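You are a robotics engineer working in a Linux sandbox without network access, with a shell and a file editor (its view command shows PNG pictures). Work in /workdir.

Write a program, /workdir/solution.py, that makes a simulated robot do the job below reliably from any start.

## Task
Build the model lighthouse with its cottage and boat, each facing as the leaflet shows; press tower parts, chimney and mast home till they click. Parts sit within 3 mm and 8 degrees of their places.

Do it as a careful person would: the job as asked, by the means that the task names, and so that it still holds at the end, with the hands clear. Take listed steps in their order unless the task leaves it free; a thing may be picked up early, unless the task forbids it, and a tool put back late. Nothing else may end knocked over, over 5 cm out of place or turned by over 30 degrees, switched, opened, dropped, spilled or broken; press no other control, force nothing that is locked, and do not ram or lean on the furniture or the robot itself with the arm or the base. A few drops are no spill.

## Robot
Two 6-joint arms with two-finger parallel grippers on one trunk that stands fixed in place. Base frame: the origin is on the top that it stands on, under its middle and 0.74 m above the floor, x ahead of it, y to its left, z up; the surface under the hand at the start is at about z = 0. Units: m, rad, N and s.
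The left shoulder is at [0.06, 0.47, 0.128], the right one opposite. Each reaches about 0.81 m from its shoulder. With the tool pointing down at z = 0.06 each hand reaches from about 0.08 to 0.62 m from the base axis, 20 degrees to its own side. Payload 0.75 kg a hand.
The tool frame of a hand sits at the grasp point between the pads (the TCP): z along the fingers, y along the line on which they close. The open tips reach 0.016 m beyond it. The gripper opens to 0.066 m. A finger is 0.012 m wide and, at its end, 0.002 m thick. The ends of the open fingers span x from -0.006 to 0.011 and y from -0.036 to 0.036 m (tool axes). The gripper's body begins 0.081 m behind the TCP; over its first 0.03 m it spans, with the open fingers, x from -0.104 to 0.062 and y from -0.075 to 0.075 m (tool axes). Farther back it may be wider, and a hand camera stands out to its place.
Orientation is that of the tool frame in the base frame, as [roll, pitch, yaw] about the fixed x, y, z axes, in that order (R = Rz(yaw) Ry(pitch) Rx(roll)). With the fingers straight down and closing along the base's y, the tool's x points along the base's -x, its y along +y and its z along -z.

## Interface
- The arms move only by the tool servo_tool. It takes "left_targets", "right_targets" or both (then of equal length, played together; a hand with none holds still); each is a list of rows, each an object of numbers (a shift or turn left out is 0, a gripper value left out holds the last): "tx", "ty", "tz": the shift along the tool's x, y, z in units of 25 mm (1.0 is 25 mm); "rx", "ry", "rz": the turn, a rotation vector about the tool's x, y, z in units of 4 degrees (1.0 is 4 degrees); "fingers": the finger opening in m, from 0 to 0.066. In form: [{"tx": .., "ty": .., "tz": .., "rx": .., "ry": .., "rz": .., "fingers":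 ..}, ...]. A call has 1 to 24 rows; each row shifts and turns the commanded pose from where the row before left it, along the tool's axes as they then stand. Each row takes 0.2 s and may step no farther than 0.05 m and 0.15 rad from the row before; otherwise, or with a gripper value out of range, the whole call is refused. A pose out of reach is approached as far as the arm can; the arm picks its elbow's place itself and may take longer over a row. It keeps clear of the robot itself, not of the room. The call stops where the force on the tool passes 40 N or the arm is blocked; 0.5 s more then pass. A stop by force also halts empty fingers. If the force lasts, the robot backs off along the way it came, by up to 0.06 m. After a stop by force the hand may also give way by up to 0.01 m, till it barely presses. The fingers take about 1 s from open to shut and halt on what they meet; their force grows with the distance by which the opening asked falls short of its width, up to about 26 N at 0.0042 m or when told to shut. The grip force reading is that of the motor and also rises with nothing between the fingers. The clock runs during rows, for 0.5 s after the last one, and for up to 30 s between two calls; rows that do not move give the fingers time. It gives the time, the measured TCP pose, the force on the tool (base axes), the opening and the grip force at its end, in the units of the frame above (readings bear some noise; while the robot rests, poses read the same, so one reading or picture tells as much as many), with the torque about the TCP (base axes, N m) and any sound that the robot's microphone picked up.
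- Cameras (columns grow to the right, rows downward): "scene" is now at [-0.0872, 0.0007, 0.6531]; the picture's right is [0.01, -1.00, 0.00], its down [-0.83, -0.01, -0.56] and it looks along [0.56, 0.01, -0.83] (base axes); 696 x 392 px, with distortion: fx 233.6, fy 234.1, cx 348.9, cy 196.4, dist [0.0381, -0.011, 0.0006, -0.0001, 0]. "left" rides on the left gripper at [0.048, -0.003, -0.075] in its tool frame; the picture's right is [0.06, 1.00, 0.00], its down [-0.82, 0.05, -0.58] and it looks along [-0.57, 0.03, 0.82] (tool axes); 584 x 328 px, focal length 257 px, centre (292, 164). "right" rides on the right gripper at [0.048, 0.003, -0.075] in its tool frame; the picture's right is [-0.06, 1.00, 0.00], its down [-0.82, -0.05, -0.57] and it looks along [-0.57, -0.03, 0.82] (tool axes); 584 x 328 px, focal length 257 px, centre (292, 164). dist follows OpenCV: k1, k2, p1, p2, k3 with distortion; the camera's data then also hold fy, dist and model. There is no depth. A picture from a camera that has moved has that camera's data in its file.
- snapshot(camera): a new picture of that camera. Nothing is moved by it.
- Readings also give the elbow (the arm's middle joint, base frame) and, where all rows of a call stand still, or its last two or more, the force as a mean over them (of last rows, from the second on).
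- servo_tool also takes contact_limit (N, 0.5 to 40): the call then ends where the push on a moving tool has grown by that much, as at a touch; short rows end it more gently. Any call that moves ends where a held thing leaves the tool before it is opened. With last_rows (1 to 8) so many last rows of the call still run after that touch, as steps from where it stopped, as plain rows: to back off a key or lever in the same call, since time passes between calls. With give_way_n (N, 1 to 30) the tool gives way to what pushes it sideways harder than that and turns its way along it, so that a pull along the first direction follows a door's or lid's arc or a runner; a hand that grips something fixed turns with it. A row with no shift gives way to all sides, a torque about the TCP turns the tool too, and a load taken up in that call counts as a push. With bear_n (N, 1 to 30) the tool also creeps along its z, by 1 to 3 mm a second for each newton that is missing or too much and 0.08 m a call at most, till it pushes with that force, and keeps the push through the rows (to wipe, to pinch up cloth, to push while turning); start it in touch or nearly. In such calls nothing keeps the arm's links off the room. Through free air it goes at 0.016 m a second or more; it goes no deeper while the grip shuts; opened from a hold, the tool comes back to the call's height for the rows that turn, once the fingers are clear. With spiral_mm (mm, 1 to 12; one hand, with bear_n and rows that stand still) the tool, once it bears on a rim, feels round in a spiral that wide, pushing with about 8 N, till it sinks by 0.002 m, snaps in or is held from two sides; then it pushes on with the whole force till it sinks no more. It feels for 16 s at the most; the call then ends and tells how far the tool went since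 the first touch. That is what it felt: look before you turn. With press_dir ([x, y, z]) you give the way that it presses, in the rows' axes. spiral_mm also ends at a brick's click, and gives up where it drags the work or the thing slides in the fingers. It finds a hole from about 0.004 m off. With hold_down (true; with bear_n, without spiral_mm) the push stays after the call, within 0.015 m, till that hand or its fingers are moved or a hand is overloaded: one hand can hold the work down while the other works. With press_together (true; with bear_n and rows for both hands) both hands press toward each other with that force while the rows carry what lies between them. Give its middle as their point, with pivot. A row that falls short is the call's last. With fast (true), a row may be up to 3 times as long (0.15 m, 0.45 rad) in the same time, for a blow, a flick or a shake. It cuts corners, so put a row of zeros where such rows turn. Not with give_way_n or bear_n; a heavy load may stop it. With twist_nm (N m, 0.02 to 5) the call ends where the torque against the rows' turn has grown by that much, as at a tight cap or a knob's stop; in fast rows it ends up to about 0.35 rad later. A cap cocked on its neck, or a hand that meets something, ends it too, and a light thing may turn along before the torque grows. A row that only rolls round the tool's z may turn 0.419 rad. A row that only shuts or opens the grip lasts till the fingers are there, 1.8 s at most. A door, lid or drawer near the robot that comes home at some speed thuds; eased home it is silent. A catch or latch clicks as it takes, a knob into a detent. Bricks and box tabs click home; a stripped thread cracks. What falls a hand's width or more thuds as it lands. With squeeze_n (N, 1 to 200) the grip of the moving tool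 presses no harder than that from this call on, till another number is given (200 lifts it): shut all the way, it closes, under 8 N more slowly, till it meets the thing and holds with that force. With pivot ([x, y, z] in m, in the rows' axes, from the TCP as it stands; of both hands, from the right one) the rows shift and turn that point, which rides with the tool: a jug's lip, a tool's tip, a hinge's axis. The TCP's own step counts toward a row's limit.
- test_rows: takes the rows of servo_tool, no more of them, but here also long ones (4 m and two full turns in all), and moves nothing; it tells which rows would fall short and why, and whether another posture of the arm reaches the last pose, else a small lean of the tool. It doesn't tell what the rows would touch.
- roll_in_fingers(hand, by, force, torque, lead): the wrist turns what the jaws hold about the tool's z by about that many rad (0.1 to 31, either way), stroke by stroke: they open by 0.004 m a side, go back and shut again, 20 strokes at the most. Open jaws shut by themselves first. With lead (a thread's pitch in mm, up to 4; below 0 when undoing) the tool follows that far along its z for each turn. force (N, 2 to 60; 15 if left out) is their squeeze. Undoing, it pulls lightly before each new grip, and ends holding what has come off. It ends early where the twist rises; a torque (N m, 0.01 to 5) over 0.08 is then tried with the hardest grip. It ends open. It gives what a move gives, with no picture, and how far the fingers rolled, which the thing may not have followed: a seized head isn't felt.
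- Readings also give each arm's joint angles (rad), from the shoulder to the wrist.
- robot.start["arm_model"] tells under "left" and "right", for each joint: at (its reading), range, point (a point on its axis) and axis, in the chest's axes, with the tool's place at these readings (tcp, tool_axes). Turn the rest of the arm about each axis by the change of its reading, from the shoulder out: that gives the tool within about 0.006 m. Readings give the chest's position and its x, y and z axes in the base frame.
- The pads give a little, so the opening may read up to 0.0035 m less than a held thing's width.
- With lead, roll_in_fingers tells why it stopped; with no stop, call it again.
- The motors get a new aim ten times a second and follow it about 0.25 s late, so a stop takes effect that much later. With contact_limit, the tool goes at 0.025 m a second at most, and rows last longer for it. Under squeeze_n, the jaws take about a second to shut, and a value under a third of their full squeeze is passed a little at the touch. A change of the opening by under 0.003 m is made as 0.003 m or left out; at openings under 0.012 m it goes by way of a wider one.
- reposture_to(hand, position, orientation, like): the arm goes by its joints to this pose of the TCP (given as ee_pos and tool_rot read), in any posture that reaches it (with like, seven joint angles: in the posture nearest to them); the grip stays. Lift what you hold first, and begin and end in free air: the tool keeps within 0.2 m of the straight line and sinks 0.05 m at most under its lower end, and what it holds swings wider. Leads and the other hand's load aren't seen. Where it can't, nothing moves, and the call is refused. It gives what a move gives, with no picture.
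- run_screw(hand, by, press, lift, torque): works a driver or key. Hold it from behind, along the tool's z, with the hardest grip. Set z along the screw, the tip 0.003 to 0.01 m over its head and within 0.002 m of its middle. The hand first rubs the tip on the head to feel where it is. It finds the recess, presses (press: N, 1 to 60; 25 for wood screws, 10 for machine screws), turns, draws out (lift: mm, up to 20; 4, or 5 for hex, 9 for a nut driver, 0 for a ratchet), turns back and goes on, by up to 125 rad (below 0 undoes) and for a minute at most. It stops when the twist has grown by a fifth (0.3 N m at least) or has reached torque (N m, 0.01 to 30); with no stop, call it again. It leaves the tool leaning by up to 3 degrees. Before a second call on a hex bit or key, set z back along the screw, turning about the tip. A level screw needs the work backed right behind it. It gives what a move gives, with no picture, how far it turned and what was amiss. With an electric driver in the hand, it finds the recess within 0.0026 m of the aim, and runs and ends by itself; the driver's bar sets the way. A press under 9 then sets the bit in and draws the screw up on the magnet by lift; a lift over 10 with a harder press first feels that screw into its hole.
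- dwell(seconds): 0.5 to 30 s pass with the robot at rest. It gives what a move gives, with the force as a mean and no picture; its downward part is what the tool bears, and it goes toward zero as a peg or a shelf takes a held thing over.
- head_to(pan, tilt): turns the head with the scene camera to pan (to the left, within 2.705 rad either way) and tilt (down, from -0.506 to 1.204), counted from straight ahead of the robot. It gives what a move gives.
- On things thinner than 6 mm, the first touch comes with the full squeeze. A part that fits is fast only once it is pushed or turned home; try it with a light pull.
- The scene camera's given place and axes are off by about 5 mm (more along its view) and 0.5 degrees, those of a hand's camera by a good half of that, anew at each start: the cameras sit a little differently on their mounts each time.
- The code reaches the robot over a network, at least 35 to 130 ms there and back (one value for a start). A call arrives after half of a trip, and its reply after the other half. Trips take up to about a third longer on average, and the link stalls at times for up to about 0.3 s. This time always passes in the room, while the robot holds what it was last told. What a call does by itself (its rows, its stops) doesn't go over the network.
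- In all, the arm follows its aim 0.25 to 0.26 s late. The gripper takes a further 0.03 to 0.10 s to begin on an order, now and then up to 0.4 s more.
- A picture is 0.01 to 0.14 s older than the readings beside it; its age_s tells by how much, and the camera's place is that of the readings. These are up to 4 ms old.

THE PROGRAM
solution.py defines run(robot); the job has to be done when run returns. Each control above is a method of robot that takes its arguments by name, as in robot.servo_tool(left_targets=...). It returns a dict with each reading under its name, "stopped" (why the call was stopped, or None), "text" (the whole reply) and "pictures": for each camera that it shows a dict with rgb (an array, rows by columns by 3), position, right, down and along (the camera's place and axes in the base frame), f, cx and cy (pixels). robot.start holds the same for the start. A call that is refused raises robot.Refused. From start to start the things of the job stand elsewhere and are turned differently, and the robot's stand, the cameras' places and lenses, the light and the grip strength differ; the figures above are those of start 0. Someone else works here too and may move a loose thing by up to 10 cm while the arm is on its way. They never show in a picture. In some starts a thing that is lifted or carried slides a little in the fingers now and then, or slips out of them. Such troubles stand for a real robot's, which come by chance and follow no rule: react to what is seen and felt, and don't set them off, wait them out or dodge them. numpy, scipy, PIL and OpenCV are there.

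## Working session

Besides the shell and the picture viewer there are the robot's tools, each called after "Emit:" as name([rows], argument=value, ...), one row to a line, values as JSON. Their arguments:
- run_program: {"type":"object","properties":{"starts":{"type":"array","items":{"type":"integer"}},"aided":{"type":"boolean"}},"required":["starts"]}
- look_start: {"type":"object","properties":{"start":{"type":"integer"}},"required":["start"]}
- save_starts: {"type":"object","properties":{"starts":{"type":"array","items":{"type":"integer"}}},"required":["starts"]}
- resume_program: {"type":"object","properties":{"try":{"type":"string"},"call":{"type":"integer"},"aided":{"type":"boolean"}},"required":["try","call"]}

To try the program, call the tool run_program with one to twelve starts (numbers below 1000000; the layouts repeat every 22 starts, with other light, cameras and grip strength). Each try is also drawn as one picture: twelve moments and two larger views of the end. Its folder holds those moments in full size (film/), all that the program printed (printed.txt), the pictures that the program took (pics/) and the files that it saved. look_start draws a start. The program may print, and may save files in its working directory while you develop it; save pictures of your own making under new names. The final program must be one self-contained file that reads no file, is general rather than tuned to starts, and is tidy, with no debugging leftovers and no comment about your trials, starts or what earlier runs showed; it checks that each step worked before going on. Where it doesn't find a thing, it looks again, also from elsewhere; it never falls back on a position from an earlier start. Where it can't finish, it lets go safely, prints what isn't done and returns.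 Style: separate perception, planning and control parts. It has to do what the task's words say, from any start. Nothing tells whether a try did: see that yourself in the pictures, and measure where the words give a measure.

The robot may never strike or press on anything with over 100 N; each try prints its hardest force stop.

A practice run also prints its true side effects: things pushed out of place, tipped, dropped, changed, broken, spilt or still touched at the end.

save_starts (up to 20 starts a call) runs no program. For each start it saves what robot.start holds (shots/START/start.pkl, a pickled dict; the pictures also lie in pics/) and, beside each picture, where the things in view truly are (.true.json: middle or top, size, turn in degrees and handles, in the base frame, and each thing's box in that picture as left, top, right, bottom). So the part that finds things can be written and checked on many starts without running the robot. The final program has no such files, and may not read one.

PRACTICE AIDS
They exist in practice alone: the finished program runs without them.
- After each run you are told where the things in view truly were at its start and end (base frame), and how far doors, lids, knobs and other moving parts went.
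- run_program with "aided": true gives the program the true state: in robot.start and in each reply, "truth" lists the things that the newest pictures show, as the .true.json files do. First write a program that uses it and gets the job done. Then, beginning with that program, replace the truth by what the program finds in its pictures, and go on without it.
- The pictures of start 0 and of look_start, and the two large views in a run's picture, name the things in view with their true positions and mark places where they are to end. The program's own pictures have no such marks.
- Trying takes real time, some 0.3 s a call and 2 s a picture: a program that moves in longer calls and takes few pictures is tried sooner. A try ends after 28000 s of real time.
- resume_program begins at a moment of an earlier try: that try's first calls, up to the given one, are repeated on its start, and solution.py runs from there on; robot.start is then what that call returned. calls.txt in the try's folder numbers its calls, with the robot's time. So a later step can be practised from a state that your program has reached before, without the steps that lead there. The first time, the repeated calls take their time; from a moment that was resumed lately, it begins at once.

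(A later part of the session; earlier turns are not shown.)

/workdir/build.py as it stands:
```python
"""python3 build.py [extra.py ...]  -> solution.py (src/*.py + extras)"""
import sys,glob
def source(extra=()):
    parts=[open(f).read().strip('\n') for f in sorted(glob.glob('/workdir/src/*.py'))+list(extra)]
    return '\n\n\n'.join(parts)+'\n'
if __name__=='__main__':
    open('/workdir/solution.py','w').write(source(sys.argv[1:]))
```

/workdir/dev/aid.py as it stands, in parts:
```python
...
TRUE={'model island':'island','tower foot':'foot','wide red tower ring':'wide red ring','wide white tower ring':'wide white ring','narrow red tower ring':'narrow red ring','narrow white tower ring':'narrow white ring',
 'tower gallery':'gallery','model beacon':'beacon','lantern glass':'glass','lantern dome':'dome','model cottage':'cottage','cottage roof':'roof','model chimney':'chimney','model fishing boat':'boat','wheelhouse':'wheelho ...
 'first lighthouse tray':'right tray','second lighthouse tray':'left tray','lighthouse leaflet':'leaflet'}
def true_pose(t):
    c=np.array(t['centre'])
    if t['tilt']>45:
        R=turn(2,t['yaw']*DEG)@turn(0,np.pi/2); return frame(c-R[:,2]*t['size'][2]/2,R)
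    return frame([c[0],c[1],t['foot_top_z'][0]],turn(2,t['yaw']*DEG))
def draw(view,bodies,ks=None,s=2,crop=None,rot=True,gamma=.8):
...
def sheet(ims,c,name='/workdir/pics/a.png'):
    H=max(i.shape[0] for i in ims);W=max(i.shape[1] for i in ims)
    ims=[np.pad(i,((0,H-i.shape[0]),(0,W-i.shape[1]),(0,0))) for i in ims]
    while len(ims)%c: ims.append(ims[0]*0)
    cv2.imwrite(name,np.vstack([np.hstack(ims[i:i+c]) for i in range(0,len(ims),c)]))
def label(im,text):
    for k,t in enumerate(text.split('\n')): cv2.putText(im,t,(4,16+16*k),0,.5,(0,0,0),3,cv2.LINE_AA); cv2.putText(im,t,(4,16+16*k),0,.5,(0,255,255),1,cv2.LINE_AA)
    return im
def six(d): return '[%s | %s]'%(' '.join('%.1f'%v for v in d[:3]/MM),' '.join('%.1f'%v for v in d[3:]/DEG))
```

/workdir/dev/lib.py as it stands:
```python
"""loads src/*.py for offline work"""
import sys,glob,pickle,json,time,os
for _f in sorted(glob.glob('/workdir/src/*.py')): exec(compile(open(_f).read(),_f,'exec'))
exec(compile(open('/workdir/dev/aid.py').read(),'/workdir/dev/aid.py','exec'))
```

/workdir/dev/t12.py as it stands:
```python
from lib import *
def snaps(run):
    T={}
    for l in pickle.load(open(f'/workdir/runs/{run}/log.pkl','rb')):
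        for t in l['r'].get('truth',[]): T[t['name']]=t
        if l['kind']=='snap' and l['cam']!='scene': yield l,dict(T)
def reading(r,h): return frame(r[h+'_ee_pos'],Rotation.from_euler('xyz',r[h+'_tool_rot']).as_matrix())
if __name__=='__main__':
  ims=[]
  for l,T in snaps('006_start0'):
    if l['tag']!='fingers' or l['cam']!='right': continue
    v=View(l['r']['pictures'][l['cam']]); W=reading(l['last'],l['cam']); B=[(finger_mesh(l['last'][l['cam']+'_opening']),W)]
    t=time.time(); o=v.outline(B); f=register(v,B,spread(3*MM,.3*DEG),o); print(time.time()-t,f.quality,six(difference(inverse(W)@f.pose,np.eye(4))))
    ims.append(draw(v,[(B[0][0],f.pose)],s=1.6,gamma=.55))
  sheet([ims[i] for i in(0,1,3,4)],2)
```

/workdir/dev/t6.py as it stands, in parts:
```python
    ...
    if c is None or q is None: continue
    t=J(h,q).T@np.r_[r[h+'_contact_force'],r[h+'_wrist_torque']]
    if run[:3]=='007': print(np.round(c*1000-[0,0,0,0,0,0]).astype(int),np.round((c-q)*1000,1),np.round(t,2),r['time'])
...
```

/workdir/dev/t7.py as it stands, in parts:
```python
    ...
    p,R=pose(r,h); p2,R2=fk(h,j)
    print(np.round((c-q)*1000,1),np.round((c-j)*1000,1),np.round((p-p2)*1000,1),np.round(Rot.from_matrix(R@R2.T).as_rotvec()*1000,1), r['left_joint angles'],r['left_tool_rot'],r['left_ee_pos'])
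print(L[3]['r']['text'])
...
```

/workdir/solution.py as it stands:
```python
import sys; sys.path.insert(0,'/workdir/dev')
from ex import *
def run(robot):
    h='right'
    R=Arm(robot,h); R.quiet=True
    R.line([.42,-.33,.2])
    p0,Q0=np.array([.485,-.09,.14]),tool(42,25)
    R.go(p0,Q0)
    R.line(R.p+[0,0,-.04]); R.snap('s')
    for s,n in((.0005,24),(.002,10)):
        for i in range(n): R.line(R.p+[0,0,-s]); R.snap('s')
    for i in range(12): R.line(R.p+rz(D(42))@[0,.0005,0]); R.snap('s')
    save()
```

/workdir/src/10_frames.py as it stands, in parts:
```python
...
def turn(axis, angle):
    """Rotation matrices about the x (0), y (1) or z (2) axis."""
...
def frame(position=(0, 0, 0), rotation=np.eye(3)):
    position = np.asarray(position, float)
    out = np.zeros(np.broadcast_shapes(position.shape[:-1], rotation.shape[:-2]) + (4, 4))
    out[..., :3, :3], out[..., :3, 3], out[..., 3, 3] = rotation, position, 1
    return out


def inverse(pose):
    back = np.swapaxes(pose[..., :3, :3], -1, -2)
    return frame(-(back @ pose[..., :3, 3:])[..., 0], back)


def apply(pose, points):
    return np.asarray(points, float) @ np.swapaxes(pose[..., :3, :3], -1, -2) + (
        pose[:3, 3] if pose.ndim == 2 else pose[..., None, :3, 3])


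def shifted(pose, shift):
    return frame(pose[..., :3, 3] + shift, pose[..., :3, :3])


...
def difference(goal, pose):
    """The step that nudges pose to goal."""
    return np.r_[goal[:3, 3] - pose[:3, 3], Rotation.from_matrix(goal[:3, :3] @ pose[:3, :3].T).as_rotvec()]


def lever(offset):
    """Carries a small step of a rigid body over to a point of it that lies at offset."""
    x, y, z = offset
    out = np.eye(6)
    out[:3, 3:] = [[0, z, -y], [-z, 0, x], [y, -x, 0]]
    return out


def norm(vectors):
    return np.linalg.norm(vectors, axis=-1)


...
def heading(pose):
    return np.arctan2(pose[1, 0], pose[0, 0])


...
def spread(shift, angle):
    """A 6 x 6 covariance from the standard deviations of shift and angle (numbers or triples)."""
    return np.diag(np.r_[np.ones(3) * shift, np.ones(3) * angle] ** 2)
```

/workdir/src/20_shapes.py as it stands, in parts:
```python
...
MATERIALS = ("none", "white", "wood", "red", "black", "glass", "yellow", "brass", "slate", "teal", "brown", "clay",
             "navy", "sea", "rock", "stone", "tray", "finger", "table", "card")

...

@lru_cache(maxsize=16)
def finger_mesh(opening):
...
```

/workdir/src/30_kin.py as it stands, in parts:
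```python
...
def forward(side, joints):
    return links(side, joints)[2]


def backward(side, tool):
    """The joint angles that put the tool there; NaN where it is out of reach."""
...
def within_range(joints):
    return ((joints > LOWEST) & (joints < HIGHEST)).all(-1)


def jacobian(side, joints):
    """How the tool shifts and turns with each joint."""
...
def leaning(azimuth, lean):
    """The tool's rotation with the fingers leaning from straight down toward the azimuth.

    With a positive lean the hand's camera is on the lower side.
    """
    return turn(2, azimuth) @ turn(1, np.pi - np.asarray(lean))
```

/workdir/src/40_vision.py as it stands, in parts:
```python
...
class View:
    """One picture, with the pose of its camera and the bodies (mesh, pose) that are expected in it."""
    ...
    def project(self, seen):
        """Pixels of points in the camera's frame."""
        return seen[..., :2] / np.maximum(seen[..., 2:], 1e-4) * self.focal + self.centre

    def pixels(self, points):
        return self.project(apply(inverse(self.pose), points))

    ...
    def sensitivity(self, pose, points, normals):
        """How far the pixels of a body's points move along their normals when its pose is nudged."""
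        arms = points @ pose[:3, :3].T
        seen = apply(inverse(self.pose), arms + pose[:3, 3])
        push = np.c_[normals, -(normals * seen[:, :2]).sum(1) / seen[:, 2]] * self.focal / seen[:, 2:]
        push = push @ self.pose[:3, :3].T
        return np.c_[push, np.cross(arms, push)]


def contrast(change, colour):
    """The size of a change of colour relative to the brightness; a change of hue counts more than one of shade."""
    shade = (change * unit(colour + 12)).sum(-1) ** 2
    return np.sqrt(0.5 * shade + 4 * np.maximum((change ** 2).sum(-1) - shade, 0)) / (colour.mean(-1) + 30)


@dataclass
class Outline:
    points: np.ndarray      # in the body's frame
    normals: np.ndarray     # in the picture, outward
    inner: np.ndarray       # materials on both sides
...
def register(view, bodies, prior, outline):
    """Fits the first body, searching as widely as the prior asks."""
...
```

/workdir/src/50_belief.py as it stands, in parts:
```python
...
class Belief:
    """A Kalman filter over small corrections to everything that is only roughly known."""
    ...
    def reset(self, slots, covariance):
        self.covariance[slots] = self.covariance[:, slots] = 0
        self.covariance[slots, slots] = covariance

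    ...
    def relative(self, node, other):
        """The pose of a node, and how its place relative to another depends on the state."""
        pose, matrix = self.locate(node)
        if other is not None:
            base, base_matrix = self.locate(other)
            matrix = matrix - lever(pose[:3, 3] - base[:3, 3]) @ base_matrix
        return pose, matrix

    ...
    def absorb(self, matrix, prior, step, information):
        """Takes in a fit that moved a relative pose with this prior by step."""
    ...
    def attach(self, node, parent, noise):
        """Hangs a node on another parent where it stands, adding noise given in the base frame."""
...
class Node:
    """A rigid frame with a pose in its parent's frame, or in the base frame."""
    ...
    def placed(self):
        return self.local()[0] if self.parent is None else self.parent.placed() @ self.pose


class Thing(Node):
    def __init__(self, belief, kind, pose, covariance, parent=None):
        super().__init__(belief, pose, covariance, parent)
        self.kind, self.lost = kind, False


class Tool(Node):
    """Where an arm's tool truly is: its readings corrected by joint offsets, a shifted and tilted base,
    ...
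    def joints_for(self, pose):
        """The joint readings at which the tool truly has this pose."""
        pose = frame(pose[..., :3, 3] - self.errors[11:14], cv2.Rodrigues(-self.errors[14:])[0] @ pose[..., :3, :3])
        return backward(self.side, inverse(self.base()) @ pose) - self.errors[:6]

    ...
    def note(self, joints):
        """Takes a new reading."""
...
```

View /workdir/pics/a.png

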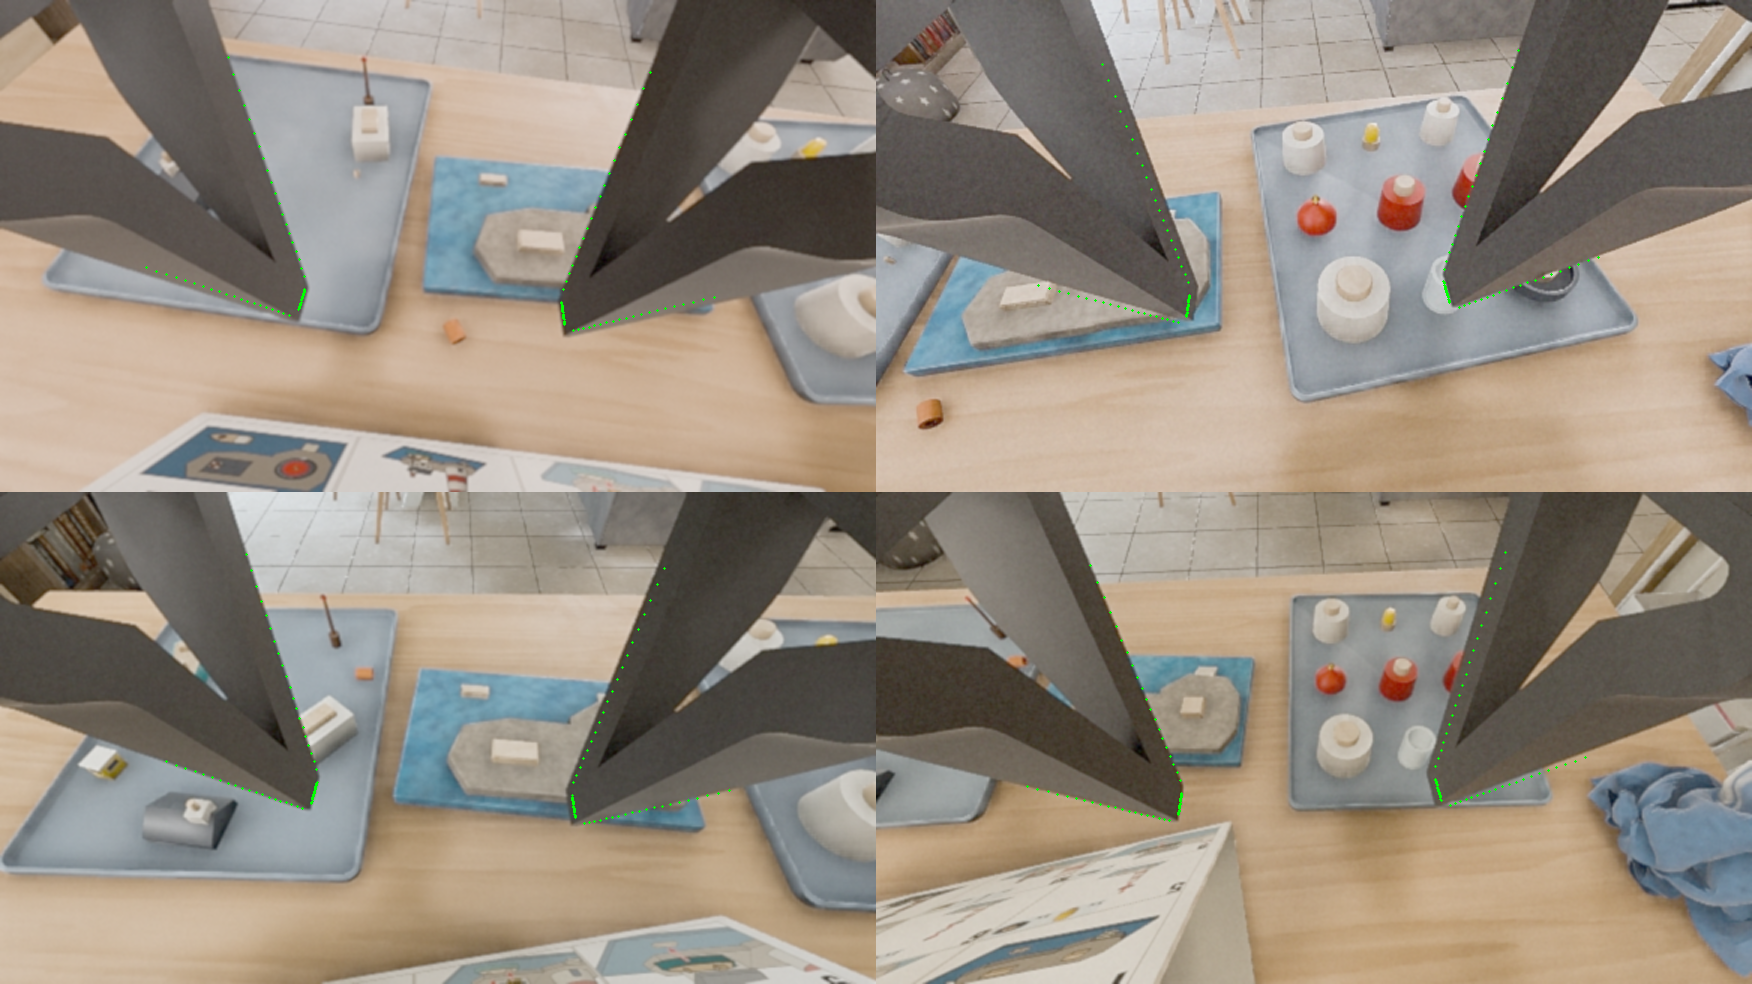

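```bash
cd /workdir && python3 - <<'E'
import re
s=open('src/20_shapes.py').read()
i=s.index('@lru_cache(maxsize=16)')
s=s[:i]+'''def finger_hulls(opening):
    """Convex clouds of points in the tool frame that enclose what a hand's camera sees of its fingers."""
    wedge = [(-2.5, 0, 16), (7.5, 0, 16), (7.5, 1.5, 16), (25, 2, -60), (25, 27, -60), (-14, 2.5, -75), (-14, 90, -75)]
    bar = [(x, y, z) for x, z in ((26, -43), (32, -50), (20, -60)) for y in (6, 30)]
    return [(np.array(cloud) * MM + (0, opening / 2, 0)) * (1, side, 1) for cloud in (wedge, bar) for side in (1, -1)]
'''
s=s.replace('"tray", "finger", "table"','"tray", "table"')
open('src/20_shapes.py','w').write(s)
E
cat > dev/t14.py <<'E'
from t12 import *
ims=[]
for l,T in snaps('006_start0'):
    if l['tag']!='fingers': continue
    h=l['cam']; v=View(l['r']['pictures'][h]); W=reading(l['last'],h); im=draw(v,[],s=1,gamma=.5,rot=False)
    for c in finger_hulls(l['last'][h+'_opening']): cv2.polylines(im,[cv2.convexHull(np.rint(v.pixels(apply(W,c))).astype('i4'))],True,(0,255,0),1)
    ims.append(im[::-1,::-1])
sheet(ims[:9],3)
E
cd dev && python3 t14.py
```

```text
(no output)
```

View /workdir/pics/a.png

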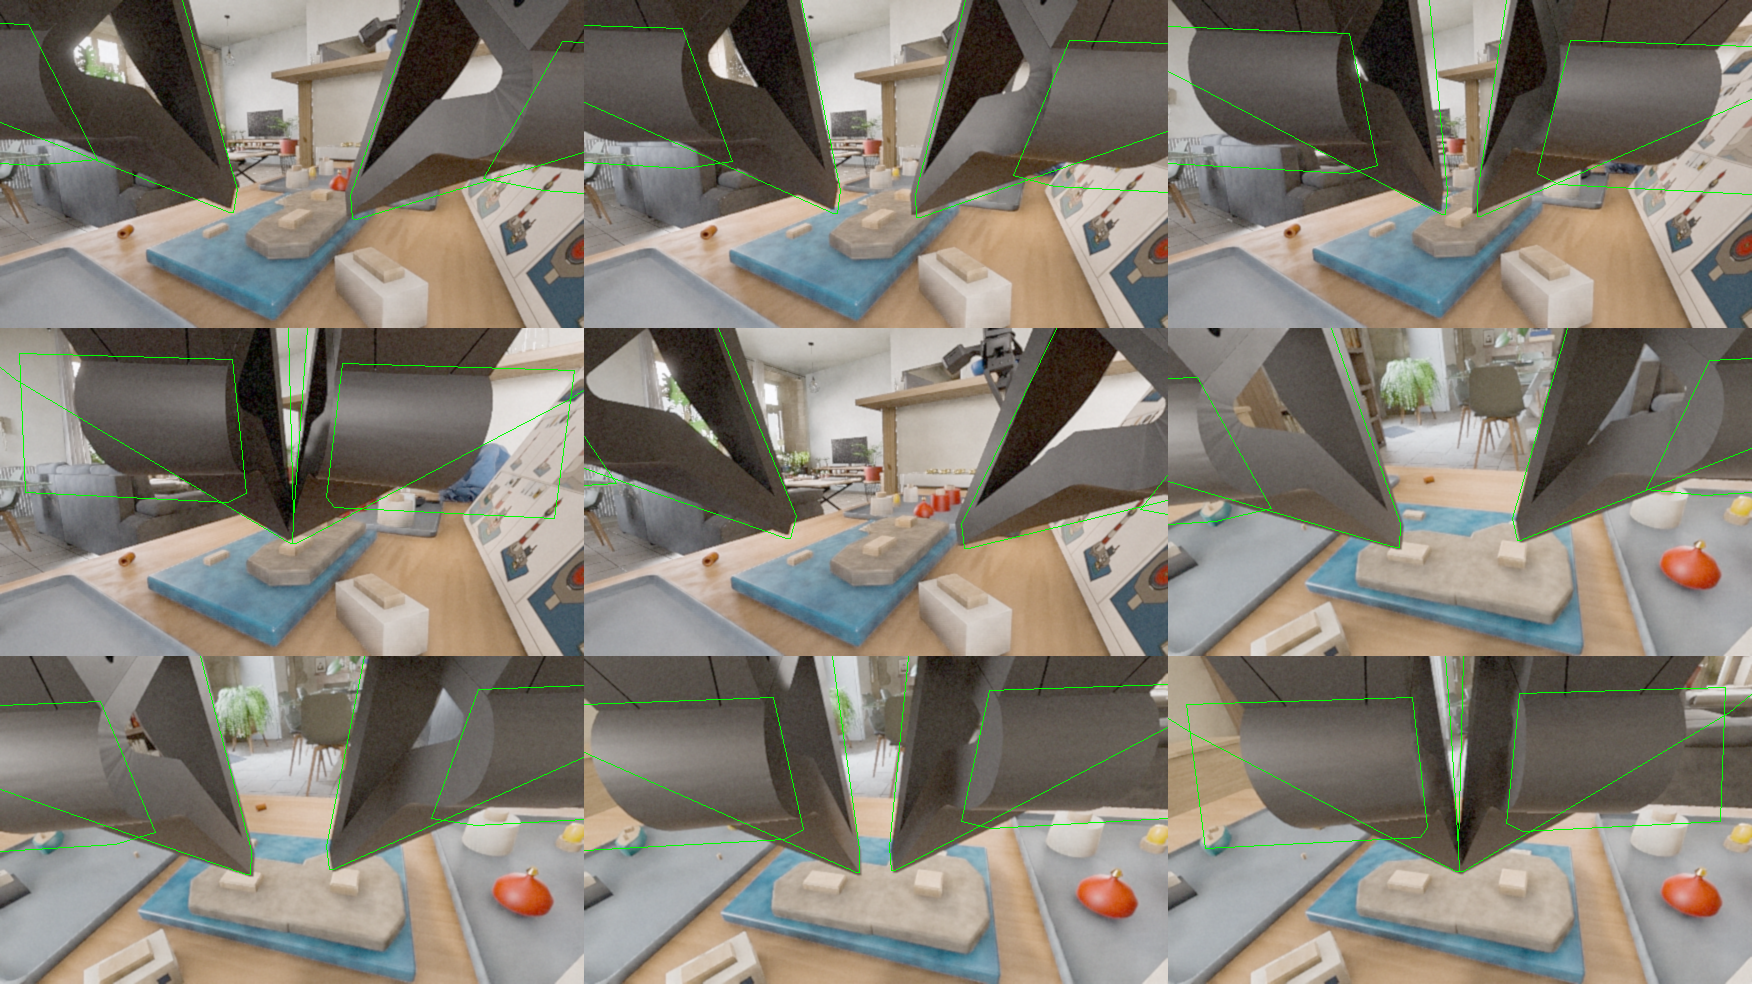

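```bash
cd /workdir && cat > src/55_world.py <<'E'
# ======================================================================================
# Perception: the world
# ======================================================================================

def reading(reply, side):
    return frame(reply[side + "_ee_pos"], Rotation.from_euler("xyz", reply[side + "_tool_rot"]).as_matrix())


def joints_in(reply, side):
    """The joint angles; the pose is read more finely than the joints are."""
    coarse, fine = np.delete(reply[side + "_joint angles"], 2), backward(side, reading(reply, side))
    return fine if np.abs(fine - coarse).max() < 0.03 else coarse


@dataclass(eq=False)
class Shot:
    """A hand camera's picture with the state of its arm."""
    view: View
    side: str
    joints: np.ndarray
    qualities: dict = field(default_factory=dict)


class World:
    """What is known about the things on the table, the arms and their cameras."""

    def __init__(self, start):
        self.belief, self.things = Belief(), {}
        self.tools = {side: Tool(self.belief, side, joints_in(start, side)) for side in SIDES}
        self.openings = {side: start[side + "_opening"] for side in SIDES}
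        self.mounts = {side: inverse(reading(start, side)) @ View(start["pictures"][side]).pose for side in SIDES}
        self.cameras = {side: Node(self.belief, self.mounts[side], MOUNT_DOUBT, self.tools[side]) for side in SIDES}

    def put(self, name, kind, pose, covariance):
        """Enters a thing, or gives a known one a fresh place."""
        if name not in self.things:
            self.things[name] = Thing(self.belief, name, kind, pose, covariance)
        thing = self.things[name]
        thing.pose, thing.parent, thing.lost = pose, None, False
        self.belief.reset(thing.slots, covariance)
        return thing

    def loosen(self, thing, noise):
        """Allows for a thing having shifted by so much (base frame)."""
        self.belief.attach(thing, thing.parent, noise)

    def present(self):
        return [thing for thing in self.things.values() if not thing.lost]

    def bodies(self, without=None):
        return [(thing.kind.mesh, thing.placed()) for thing in self.present() if thing is not without]

    def take(self, picture, side):
        """Makes a shot of a hand camera's picture, with the fingers masked."""
        view, tool = View(picture), self.tools[side]
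        joints = backward(side, view.pose @ inverse(self.mounts[side]))
        if np.abs(joints - tool.joints).max() < 0.05:
            tool.note(joints)
        hidden = np.zeros(view.usable.shape, "u1")
        for cloud in finger_hulls(self.openings[side]):
            pixels = view.project(apply(inverse(self.cameras[side].pose), cloud))
            cv2.fillConvexPoly(hidden, cv2.convexHull(np.rint(pixels).astype("i4")), 1)
        view.usable &= cv2.dilate(hidden, np.ones((5, 5), "u1")) == 0
        view.pose = self.cameras[side].placed()
        return Shot(view, side, tool.joints)

    def sight(self, shot, thing):
        """Fits a thing in a shot and learns from it. Gives the quality of the fit, or None if it is out of sight."""
        view, camera = shot.view, self.cameras[shot.side]
        view.pose = camera.placed()
        pose, matrix = self.belief.relative(thing, camera)
        bodies = [(thing.kind.mesh, pose)] + self.bodies(thing)
        outline = view.outline(bodies)
        if outline is None or len(outline.points) * outline.gap < 30 or outline.share < 0.2:
            return None
        prior = matrix @ self.belief.covariance @ matrix.T + view.bias(pose, outline)
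        fit = register(view, bodies, prior, outline)
        if fit is None:
            return None
        step = difference(fit.pose, pose)
        surprise = step @ np.linalg.solve(prior, step)
        quality = fit.quality if surprise < 40 else 0.0
        if quality > GOOD_FIT:
            self.belief.absorb(matrix, prior, step, fit.information)
            view.pose = camera.placed()
        shot.qualities[thing.name] = quality
        return quality


MOUNT_DOUBT = spread(1.6 * MM, 0.25 * DEG)
GOOD_FIT = 0.4
E
python3 - <<'E'
s=open('/workdir/src/50_belief.py').read()
s=s.replace('''    def __init__(self, belief, kind, pose, covariance, parent=None):
        super().__init__(belief, pose, covariance, parent)
        self.kind, self.lost = kind, False''','''    def __init__(self, belief, name, kind, pose, covariance):
        super().__init__(belief, pose, covariance)
        self.name, self.kind, self.lost = name, kind, False''')
open('/workdir/src/50_belief.py','w').write(s)
s=open('/workdir/src/40_vision.py').read()
s=s.replace('''        return np.c_[push, np.cross(arms, push)]
''','''        return np.c_[push, np.cross(arms, push)]

    def bias(self, pose, outline):
        """The covariance of the error that all edges of one fit share, as they are blurred and drawn roughly."""
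        middle = apply(pose, outline.points).mean(0)
        sight = middle - self.pose[:3, 3]
        distance, size = norm(sight), norm(outline.points - outline.points.mean(0)).mean()
        slip = 0.2 * distance / self.focal + 0.1 * MM
        covariance = spread(slip, slip / size)
        covariance[:3, :3] += np.outer(sight, sight) * (slip / size) ** 2
        back = lever(pose[:3, 3] - middle)
        return back @ covariance @ back.T
''')
open('/workdir/src/40_vision.py','w').write(s)
E
cat > src/70_arm.py <<'E'
# ======================================================================================
# Control: one arm
# ======================================================================================

ROW_SHIFT, ROW_TURN = 0.025, 4 * DEG
LAG_RISING = np.array([4, 3, 8, 10, 9, 10]) * 0.001    # by so much the command leads a joint whose angle grows
LAG_FALLING = np.array([-4, -35, -14, -10, -9, -10]) * 0.001


class Arm:
    """Moves one soft arm, keeping track of the pose that it has been told to take."""

    def __init__(self, robot, world, side):
        self.robot, self.world, self.side = robot, world, side
        self.tool = world.tools[side]
        self.command, self.synced = reading(robot.start, side), False
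        self.sense = np.zeros(6)
        self.reply, self.held = robot.start, None

    def digest(self, reply):
        before = self.tool.joints
        for side in SIDES:
            self.world.tools[side].note(joints_in(reply, side))
            self.world.openings[side] = reply[side + "_opening"]
        moved = self.tool.joints - before
        self.sense = np.where(np.abs(moved) > 0.001, np.sign(moved), self.sense)
        self.reply = reply
        return reply

    def send(self, commands, fingers=None, **options):
        """Plays commanded poses as rows; gives the last reply."""
        for first in range(0, len(commands), 24):
            rows = []
            for command in commands[first:first + 24]:
                step = difference(inverse(self.command) @ command, np.eye(4)) / np.repeat([ROW_SHIFT, ROW_TURN], 3)
                rows.append(dict(zip(("tx", "ty", "tz", "rx", "ry", "rz"), step.tolist())))
                self.command = command
            if fingers is not None:
                rows[0]["fingers"] = float(np.clip(fingers, 0, WIDE_OPEN))
            reply = self.digest(self.robot.servo_tool(**{self.side + "_targets": rows}, **options))
            if reply["stopped"] or "bear_n" in options:
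                self.command, self.synced = reading(reply, self.side), False
                break
        return reply

    def jump(self, joints):
        """Goes to these commanded joint angles by the robot's own joint move, which leaves no doubt about the command."""
        pose = forward(self.side, joints)
        reply = self.digest(self.robot.reposture_to(
            hand=self.side, position=pose[:3, 3].tolist(), like=np.insert(joints, 2, 0).tolist(),
            orientation=Rotation.from_matrix(pose[:3, :3]).as_euler("xyz").tolist()))
        self.command, self.synced = pose, not reply["stopped"]
        return reply

    def commanded(self):
        joints = backward(self.side, self.command)
        return self.tool.joints if np.isnan(joints).any() else joints

    def sweep(self, start, end, pace):
        """Commanded poses along the straight line between two sets of joint angles."""
        count = 1
        while True:
            poses = forward(self.side, np.linspace(start, end, count + 1))
            steps = np.array([difference(after, before) for before, after in zip(poses, poses[1:])])
            excess = max(norm(steps[:, :3]).max() / pace, norm(steps[:, 3:]).max() / min(5 * pace, 0.14))
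            if excess <= 1:
                return list(poses[1:])
            count = max(count + 1, int(count * excess))

    def lead(self, start, end):
        """The command that should bring the joints to end when they come from start."""
        lag = self.commanded() - self.tool.joints
        sense = np.sign(end - start)
        usual = np.where(sense > 0, LAG_RISING, LAG_FALLING)
        return end + np.where(np.abs(end - start) < 0.001, lag, usual)

    def follow(self, path, pace=0.035, **options):
        """Moves through sets of joint angles."""
        commands, start, aim = [], self.tool.joints, self.commanded()
        for end in path:
            commands += self.sweep(aim, self.lead(start, end), pace)
            start, aim = end, self.lead(start, end)
        return self.send(commands, **options)

    def step(self, joints, pace=0.005, **options):
        """A small move in closed loop: joints that go on keep their lag, those that turn back get the usual one."""
        wanted, lag = joints - self.tool.joints, self.commanded() - self.tool.joints
        usual = np.where(wanted > 0, LAG_RISING, LAG_FALLING)
        reverse = (wanted * self.sense < 0) & (np.abs(wanted) > 0.001) & ((0.7 * usual - lag) * wanted > 0)
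        aim = joints + np.where(reverse, 0.7 * usual, lag)
        return self.send(self.sweep(self.commanded(), aim, pace), **options)

    def grip(self, opening, **options):
        return self.send([self.command] * 2, fingers=opening, **options)

    def shoot(self):
        return self.world.take(self.robot.snapshot(camera=self.side)["pictures"][self.side], self.side)
E
cat > dev/x_common.py <<'E'
exec(open('/workdir/dev/aid.py').read())
import pickle,time
np.set_printoptions(suppress=True, precision=3, linewidth=190)
class Spy:
    """logs every call"""
    def __init__(s,robot):
        s.robot,s.start,s.Refused,s.truth,s.n,s.log=robot,robot.start,robot.Refused,{},0,[]
        s.see(robot.start)
    def see(s,r):
        for t in r.get('truth') or []:
            if t['name'] in TRUE: s.truth[TRUE[t['name']]]=t
    def __getattr__(s,name):
        def call(**kw):
            r=getattr(s.robot,name)(**kw); s.n+=1; s.see(r); s.log.append((name,kw,r)); return r
        return call
    def save(s): pickle.dump((s.start,s.log),open('log.pkl','wb'))
def seed(world,robot,shift=1*MM):
    for n,t in robot.truth.items():
        if n not in KINDS: continue
        world.put(n,KINDS[n],true_pose(t),spread((shift,shift,.4*MM),(.1*DEG,.1*DEG,1*DEG)))
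def gaze(target,azimuth,lean,distance):
    R=leaning(azimuth*DEG,lean*DEG)
    return frame(np.array(target)-R@(np.array([.048,0,-.075])+np.array([-.3,0,.954])*distance),R)
def goto(arm,pose,**kw):
    q=arm.tool.joints_for(pose); assert within_range(q),q
    if not arm.synced: return arm.jump(arm.lead(arm.tool.joints,q))
    return arm.follow([q],**kw)
def look(arm,names,tag=''):
    w=arm.world; shot=arm.shoot(); t=time.process_time()
    for n in names: w.sight(shot,w.things[n])
    print(' look',tag,arm.robot.n,{k:round(v,2) for k,v in shot.qualities.items()},'%.2fs'%(time.process_time()-t))
    B=w.bodies(); cv2.imwrite('v%03d.png'%arm.robot.n,label(draw(shot.view,B,s=1.5),tag)); return shot
def say(arm,tag,goal=None):
    r=arm.reply; s=arm.side; t=r['text']; k=t.find('ound')
    print('%3d %-8s'%(arm.robot.n,tag),'' if goal is None else six(-difference(goal,arm.tool.placed())),'lag',np.round((arm.commanded()-arm.tool.joints)*1e3).astype(int),'F',r[s+'_contact_force'],'op',r[s+'_opening'],r['stopped'] or '',t[max(k-10,0):k+90].replace('\n',' ') if k>=0 else '')
def settle(arm,goal,tol=(.7,.7,1.5),n=5,tag='settle'):
    for _ in range(n):
        if (np.abs(difference(goal,arm.tool.placed())[:3])<np.array(tol)*MM).all(): break
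        arm.step(arm.tool.joints_for(goal)); say(arm,tag,goal)
def tell(robot,*names):
    for n in names: t=robot.truth[n]; print('   TRUE',n,t['centre'],t['yaw'],t['tilt'],t['foot_top_z'])
def azimuth_of(side,p): return np.degrees(np.arctan2(*(np.array(p)-SHOULDER[side])[1::-1]))
E
cat > dev/x1.py <<'E'
def run(robot):
    robot=Spy(robot)
    try: job(robot)
    finally: robot.save()
def job(robot):
    w=World(robot.start); seed(w,robot); L,R=Arm(robot,w,'left'),Arm(robot,w,'right')
    goto(L,frame([.36,.36,.28],leaning(-30*DEG,30*DEG)))
    names=['island','foot','wide red ring','dome','narrow red ring','wide white ring','gallery','cottage','narrow white ring']
    for az,lean,dist,t in((45,30,.3,(.52,-.03,.02)),(70,45,.25,(.52,-.05,.02)),(10,25,.3,(.5,-.25,.02)),(40,20,.25,(.47,-.25,.02))):
        goto(R,gaze(t,az,lean,dist)); look(R,names); print(six(np.r_[R.tool.errors[6:9],0,0,0]),R.tool.errors[:6]/DEG)
    for name,lean in (('foot',28),('wide red ring',30)):
        part=w.things[name]; kind=part.kind; on=w.things[kind.on]
        seat=lambda: on.placed()@frame(np.array(kind.seat)*MM)
        az=azimuth_of('right',seat()[:3,3])*DEG
        azp=az+heading(part.placed())-heading(seat()) if not kind.round else azimuth_of('right',part.placed()[:3,3])*DEG
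        _,width,contact,bite=kind.grips[0]; Rg=leaning(azp,lean*DEG)
        grasp=lambda: frame(apply(part.placed(),np.array(contact)*MM)-Rg[:,2]*(16-bite)*MM,Rg)
        goto(R,shifted(grasp(),[0,0,.09])); say(R,'over'); look(R,[name],'over')
        goto(R,shifted(grasp(),[0,0,.035]),pace=.015); say(R,'near',shifted(grasp(),[0,0,.035])); look(R,[name],'near')
        for h in (.015,.004): R.step(R.tool.joints_for(shifted(grasp(),[0,0,h]))); say(R,'down',shifted(grasp(),[0,0,h]))
        settle(R,grasp())
        R.grip(0); say(R,'shut',grasp()); print(R.reply['text'])
        w.belief.attach(part,R.tool,spread(1.5*MM,2*DEG)); look(R,[name],'held'); tell(robot,name)
        goto(R,shifted(R.tool.placed(),[0,0,.11]),pace=.02); say(R,'lift'); w.loosen(part,spread(.5*MM,1*DEG)); look(R,[name],'lifted'); tell(robot,name)
        def target(h):
            S=seat()
            if kind.round: S=frame(S[:3,3],S[:3,:3]@turn(2,az-azp+heading(robot_part0)-heading(S)))
            return shifted(S,[0,0,h])@inverse(part.pose)
        robot_part0=part.placed()
        goto(R,target(.06)); look(R,['island',name,on.name],'above')
        goto(R,target(.025),pace=.01); say(R,'hover',target(.025)); look(R,['island',name,on.name],'hover'); tell(robot,name,on.name)
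        for h in (.018,.013): R.step(R.tool.joints_for(target(h))); say(R,'down',target(h))
        settle(R,target(.013)); look(R,['island',name,on.name],'close'); tell(robot,name); print('   EST',part.placed()[:3,3],seat()[:3,3])
        settle(R,target(.012))
        J=jacobian('right',R.tool.joints)
        for k in range(12):
            R.send(R.sweep(R.commanded(),R.commanded()+np.linalg.solve(J,[0,0,-.0025,0,0,0]),.002)); say(R,'push',target(0))
            if 'lick' in R.reply['text']: print(R.reply['text']); break
        look(R,['island'],'in'); tell(robot,name,'island')
        R.grip(.066); say(R,'open',target(0)); w.belief.attach(part,on,spread(.5*MM,.5*DEG))
        goto(R,shifted(R.tool.placed(),[0,0,.1]),pace=.02); look(R,['island',name],'after'); tell(robot,name,'island')
E
python3 build.py dev/x_common.py dev/x1.py && python3 -c "import ast;ast.parse(open('solution.py').read())"
```

```text
(no output)
```

Emit:
run_program(starts=[0], aided=true)

```text
start 0: the program ran to its end; ended at 100 s after 95 calls; force stops 0; side effects: none; picture: runs/011_start0/film.png
truly, at the start (base frame, m): model island middle [0.52, -0.01, 0.02], turned 90.0 degrees; model beacon middle [0.637, -0.3, 0.02], turned 91.0 degrees; model cottage middle [0.396, 0.059, 0.018], turned -36.0 degrees; cottage roof middle [0.422, 0.295, 0.023], turned -12.0 degrees; model fishing boat middle [0.528, 0.366, 0.018], turned -128.0 degrees; wheelhouse middle [0.603, 0.241, 0.014], turned -98.0 degrees; tower foot middle [0.441, -0.23, 0.028], turned 76.0 degrees; wide red tower ring middle [0.538, -0.384, 0.026], turned 91.0 degrees; wide white tower ring middle [0.631, -0.223, 0.026], turned 91.0 degrees; narrow red tower ring middle [0.532,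 -0.299, 0.026], turned 91.0 degrees; narrow white tower ring middle [0.638, -0.378, 0.026], turned 91.0 degrees; tower gallery middle [0.438, -0.385, 0.015], turned 91.0 degrees; lantern glass middle [0.437, -0.305, 0.023], turned 91.0 degrees; lantern dome middle [0.536, -0.219, 0.024], turned 91.0 degrees; model chimney middle [0.684, 0.086, 0.007], turned -141.0 degrees; model mast middle [0.627, 0.204, 0.036], turned 89.0 degrees
truly, at the end (base frame, m): model island middle [0.52, -0.01, 0.02], turned 90.0 degrees; model beacon middle [0.637, -0.3, 0.02], turned 91.0 degrees; model cottage middle [0.396, 0.059, 0.018], turned -36.0 degrees; cottage roof middle [0.422, 0.295, 0.023], turned -12.0 degrees; model fishing boat middle [0.528, 0.366, 0.018], turned -128.0 degrees; wheelhouse middle [0.603, 0.241, 0.014], turned -98.0 degrees; tower foot middle [0.444, -0.229, 0.028], turned 74.0 degrees; wide red tower ring middle [0.584, -0.351, 0.026], turned 89.0 degrees; wide white tower ring middle [0.631, -0.223, 0.026], turned 91.0 degrees; narrow red tower ring middle [0.532, -0.299, 0.026], turned 91.0 degrees; narrow white tower ring middle [0.638, -0.378, 0.026], turned 91.0 degrees; tower gallery middle [0.438, -0.385, 0.015], turned 91.0 degrees; lantern glass middle [0.437, -0.305, 0.023], turned 91.0 degrees; lantern dome middle [0.536, -0.219, 0.024], turned 91.0 degrees; model chimney middle [0.684, 0.086, 0.007], turned -141.0 degrees; model mast middle [0.627, 0.204, 0.036], turned 89.0 degrees
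5 0.7 0.2] lag [ -1  -5 -16   0  -1   2] F [-9.2, -7.6, -0.3] op 0.0  
 73 down     [-0.6 -1.6 -3.8 | -0.4 0.1 -0.1] lag [ 3 -6 -3 -1 -3  4] F [1.9, 1.1, 4.4] op 0.0  
 74 settle   [-1.7 0.3 -1.1 | -0.5 0.3 0.3] lag [  0 -27  -7   8  -5  -4] F [-2.8, -2.9, -3.6] op 0.0  
 75 settle   [-2.0 1.0 -2.0 | 0.0 0.5 0.0] lag [ -5 -28   4   2  -8   7] F [8.4, 8.1, -0.9] op 0.0  
 76 settle   [1.3 -1.7 -1.8 | -0.1 -0.1 -0.6] lag [ -4 -30 -14   5  -4  -8] F [6.1, 6.5, -2.7] op 0.0  
 77 settle   [-0.1 -1.5 -2.3 | -0.3 0.2 0.0] lag [ -2 -31 -18   7   5  -6] F [1.1, 1.9, -6.8] op 0.0  
 78 settle   [-0.6 -0.6 -1.0 | 0.0 0.6 -0.4] lag [  4 -32 -16   2  -2   2] F [2.2, 1.2, -7.0] op 0.0  
 look close 79 {'island': 0.86, 'wide red ring': 0.32, 'foot': 0.03} 0.25s
   TRUE wide red ring [0.584, -0.351, 0.026] 89.0 0 [0.004, 0.048]
   EST [ 0.503 -0.071  0.085] [ 0.504 -0.071  0.072]
 80 push     [-1.0 0.6 12.6 | 0.2 0.6 -0.5] lag [  2 -30 -11   1  -7  -1] F [7.1, 6.4, -2.5] op 0.0  
 81 push     [-0.4 1.0 13.1 | 0.4 0.4 -0.5] lag [  2 -27  -6   0 -10   0] F [5.9, 4.9, -1.3] op 0.0  
 82 push     [0.5 2.0 13.9 | 0.8 0.1 -0.6] lag [  2 -25  -3   1  -8  -2] F [9.4, 8.2, 0.1] op 0.0  
 83 push     [1.1 2.4 14.3 | 1.0 -0.1 -0.6] lag [  2 -22   1  -1  -9   0] F [7.6, 7.0, 0.8] op 0.0  
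 84 push     [0.7 1.9 12.7 | 0.9 -0.1 -0.6] lag [  2 -20   1  -1 -13   1] F [2.9, 2.3, -0.1] op 0.0  
 85 push     [0.7 2.0 11.5 | 1.1 -0.3 -0.8] lag [  1 -16  -2   1  -9  -2] F [5.3, 4.9, 3.0] op 0.0  
 86 push     [1.1 2.2 10.5 | 1.1 -0.4 -0.7] lag [  2 -15   1  -2 -10   2] F [4.9, 3.9, 1.9] op 0.0  
 87 push     [1.4 2.2 10.1 | 1.3 -0.5 -0.7] lag [  2 -12   1  -2  -9   2] F [3.1, 2.9, 2.7] op 0.0  
 88 push     [1.0 1.3 7.7 | 1.3 -0.5 -0.8] lag [ 3 -9 -4 -1 -8  1] F [2.8, 2.5, 3.4] op 0.0  
 89 push     [1.0 1.2 6.9 | 1.3 -0.6 -0.8] lag [  3  -7  -2  -2 -11   1] F [1.9, 1.4, 3.0] op 0.0  
 90 push     [1.3 1.4 6.2 | 1.5 -0.7 -0.9] lag [  2  -4  -1  -1 -10   1] F [1.6, 0.7, 4.1] op 0.0  
 91 push     [0.5 0.6 3.2 | 1.5 -0.8 -0.9] lag [ 2 -1 -8  0 -6 -1] F [0.5, 0.0, 4.4] op 0.0  
 look in 92 {'island': 0.85} 0.01s
   TRUE wide red ring [0.584, -0.351, 0.026] 89.0 0 [0.004, 0.048]
   TRUE island [0.52, -0.01, 0.02] 90.0 0 [0.0, 0.04]
 93 open     [1.0 1.0 1.1 | 1.3 -1.1 -0.9] lag [  1  -5 -12   9   3  -5] F [1.7, 1.2, 3.9] op 0.066  
 look after 95 {'wide red ring': 0.18} 0.17s
   TRUE wide red ring [0.584, -0.351, 0.026] 89.0 0 [0.004, 0.048]
   TRUE island [0.52, -0.01, 0.02] 90.0 0 [0.0, 0.04]
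```

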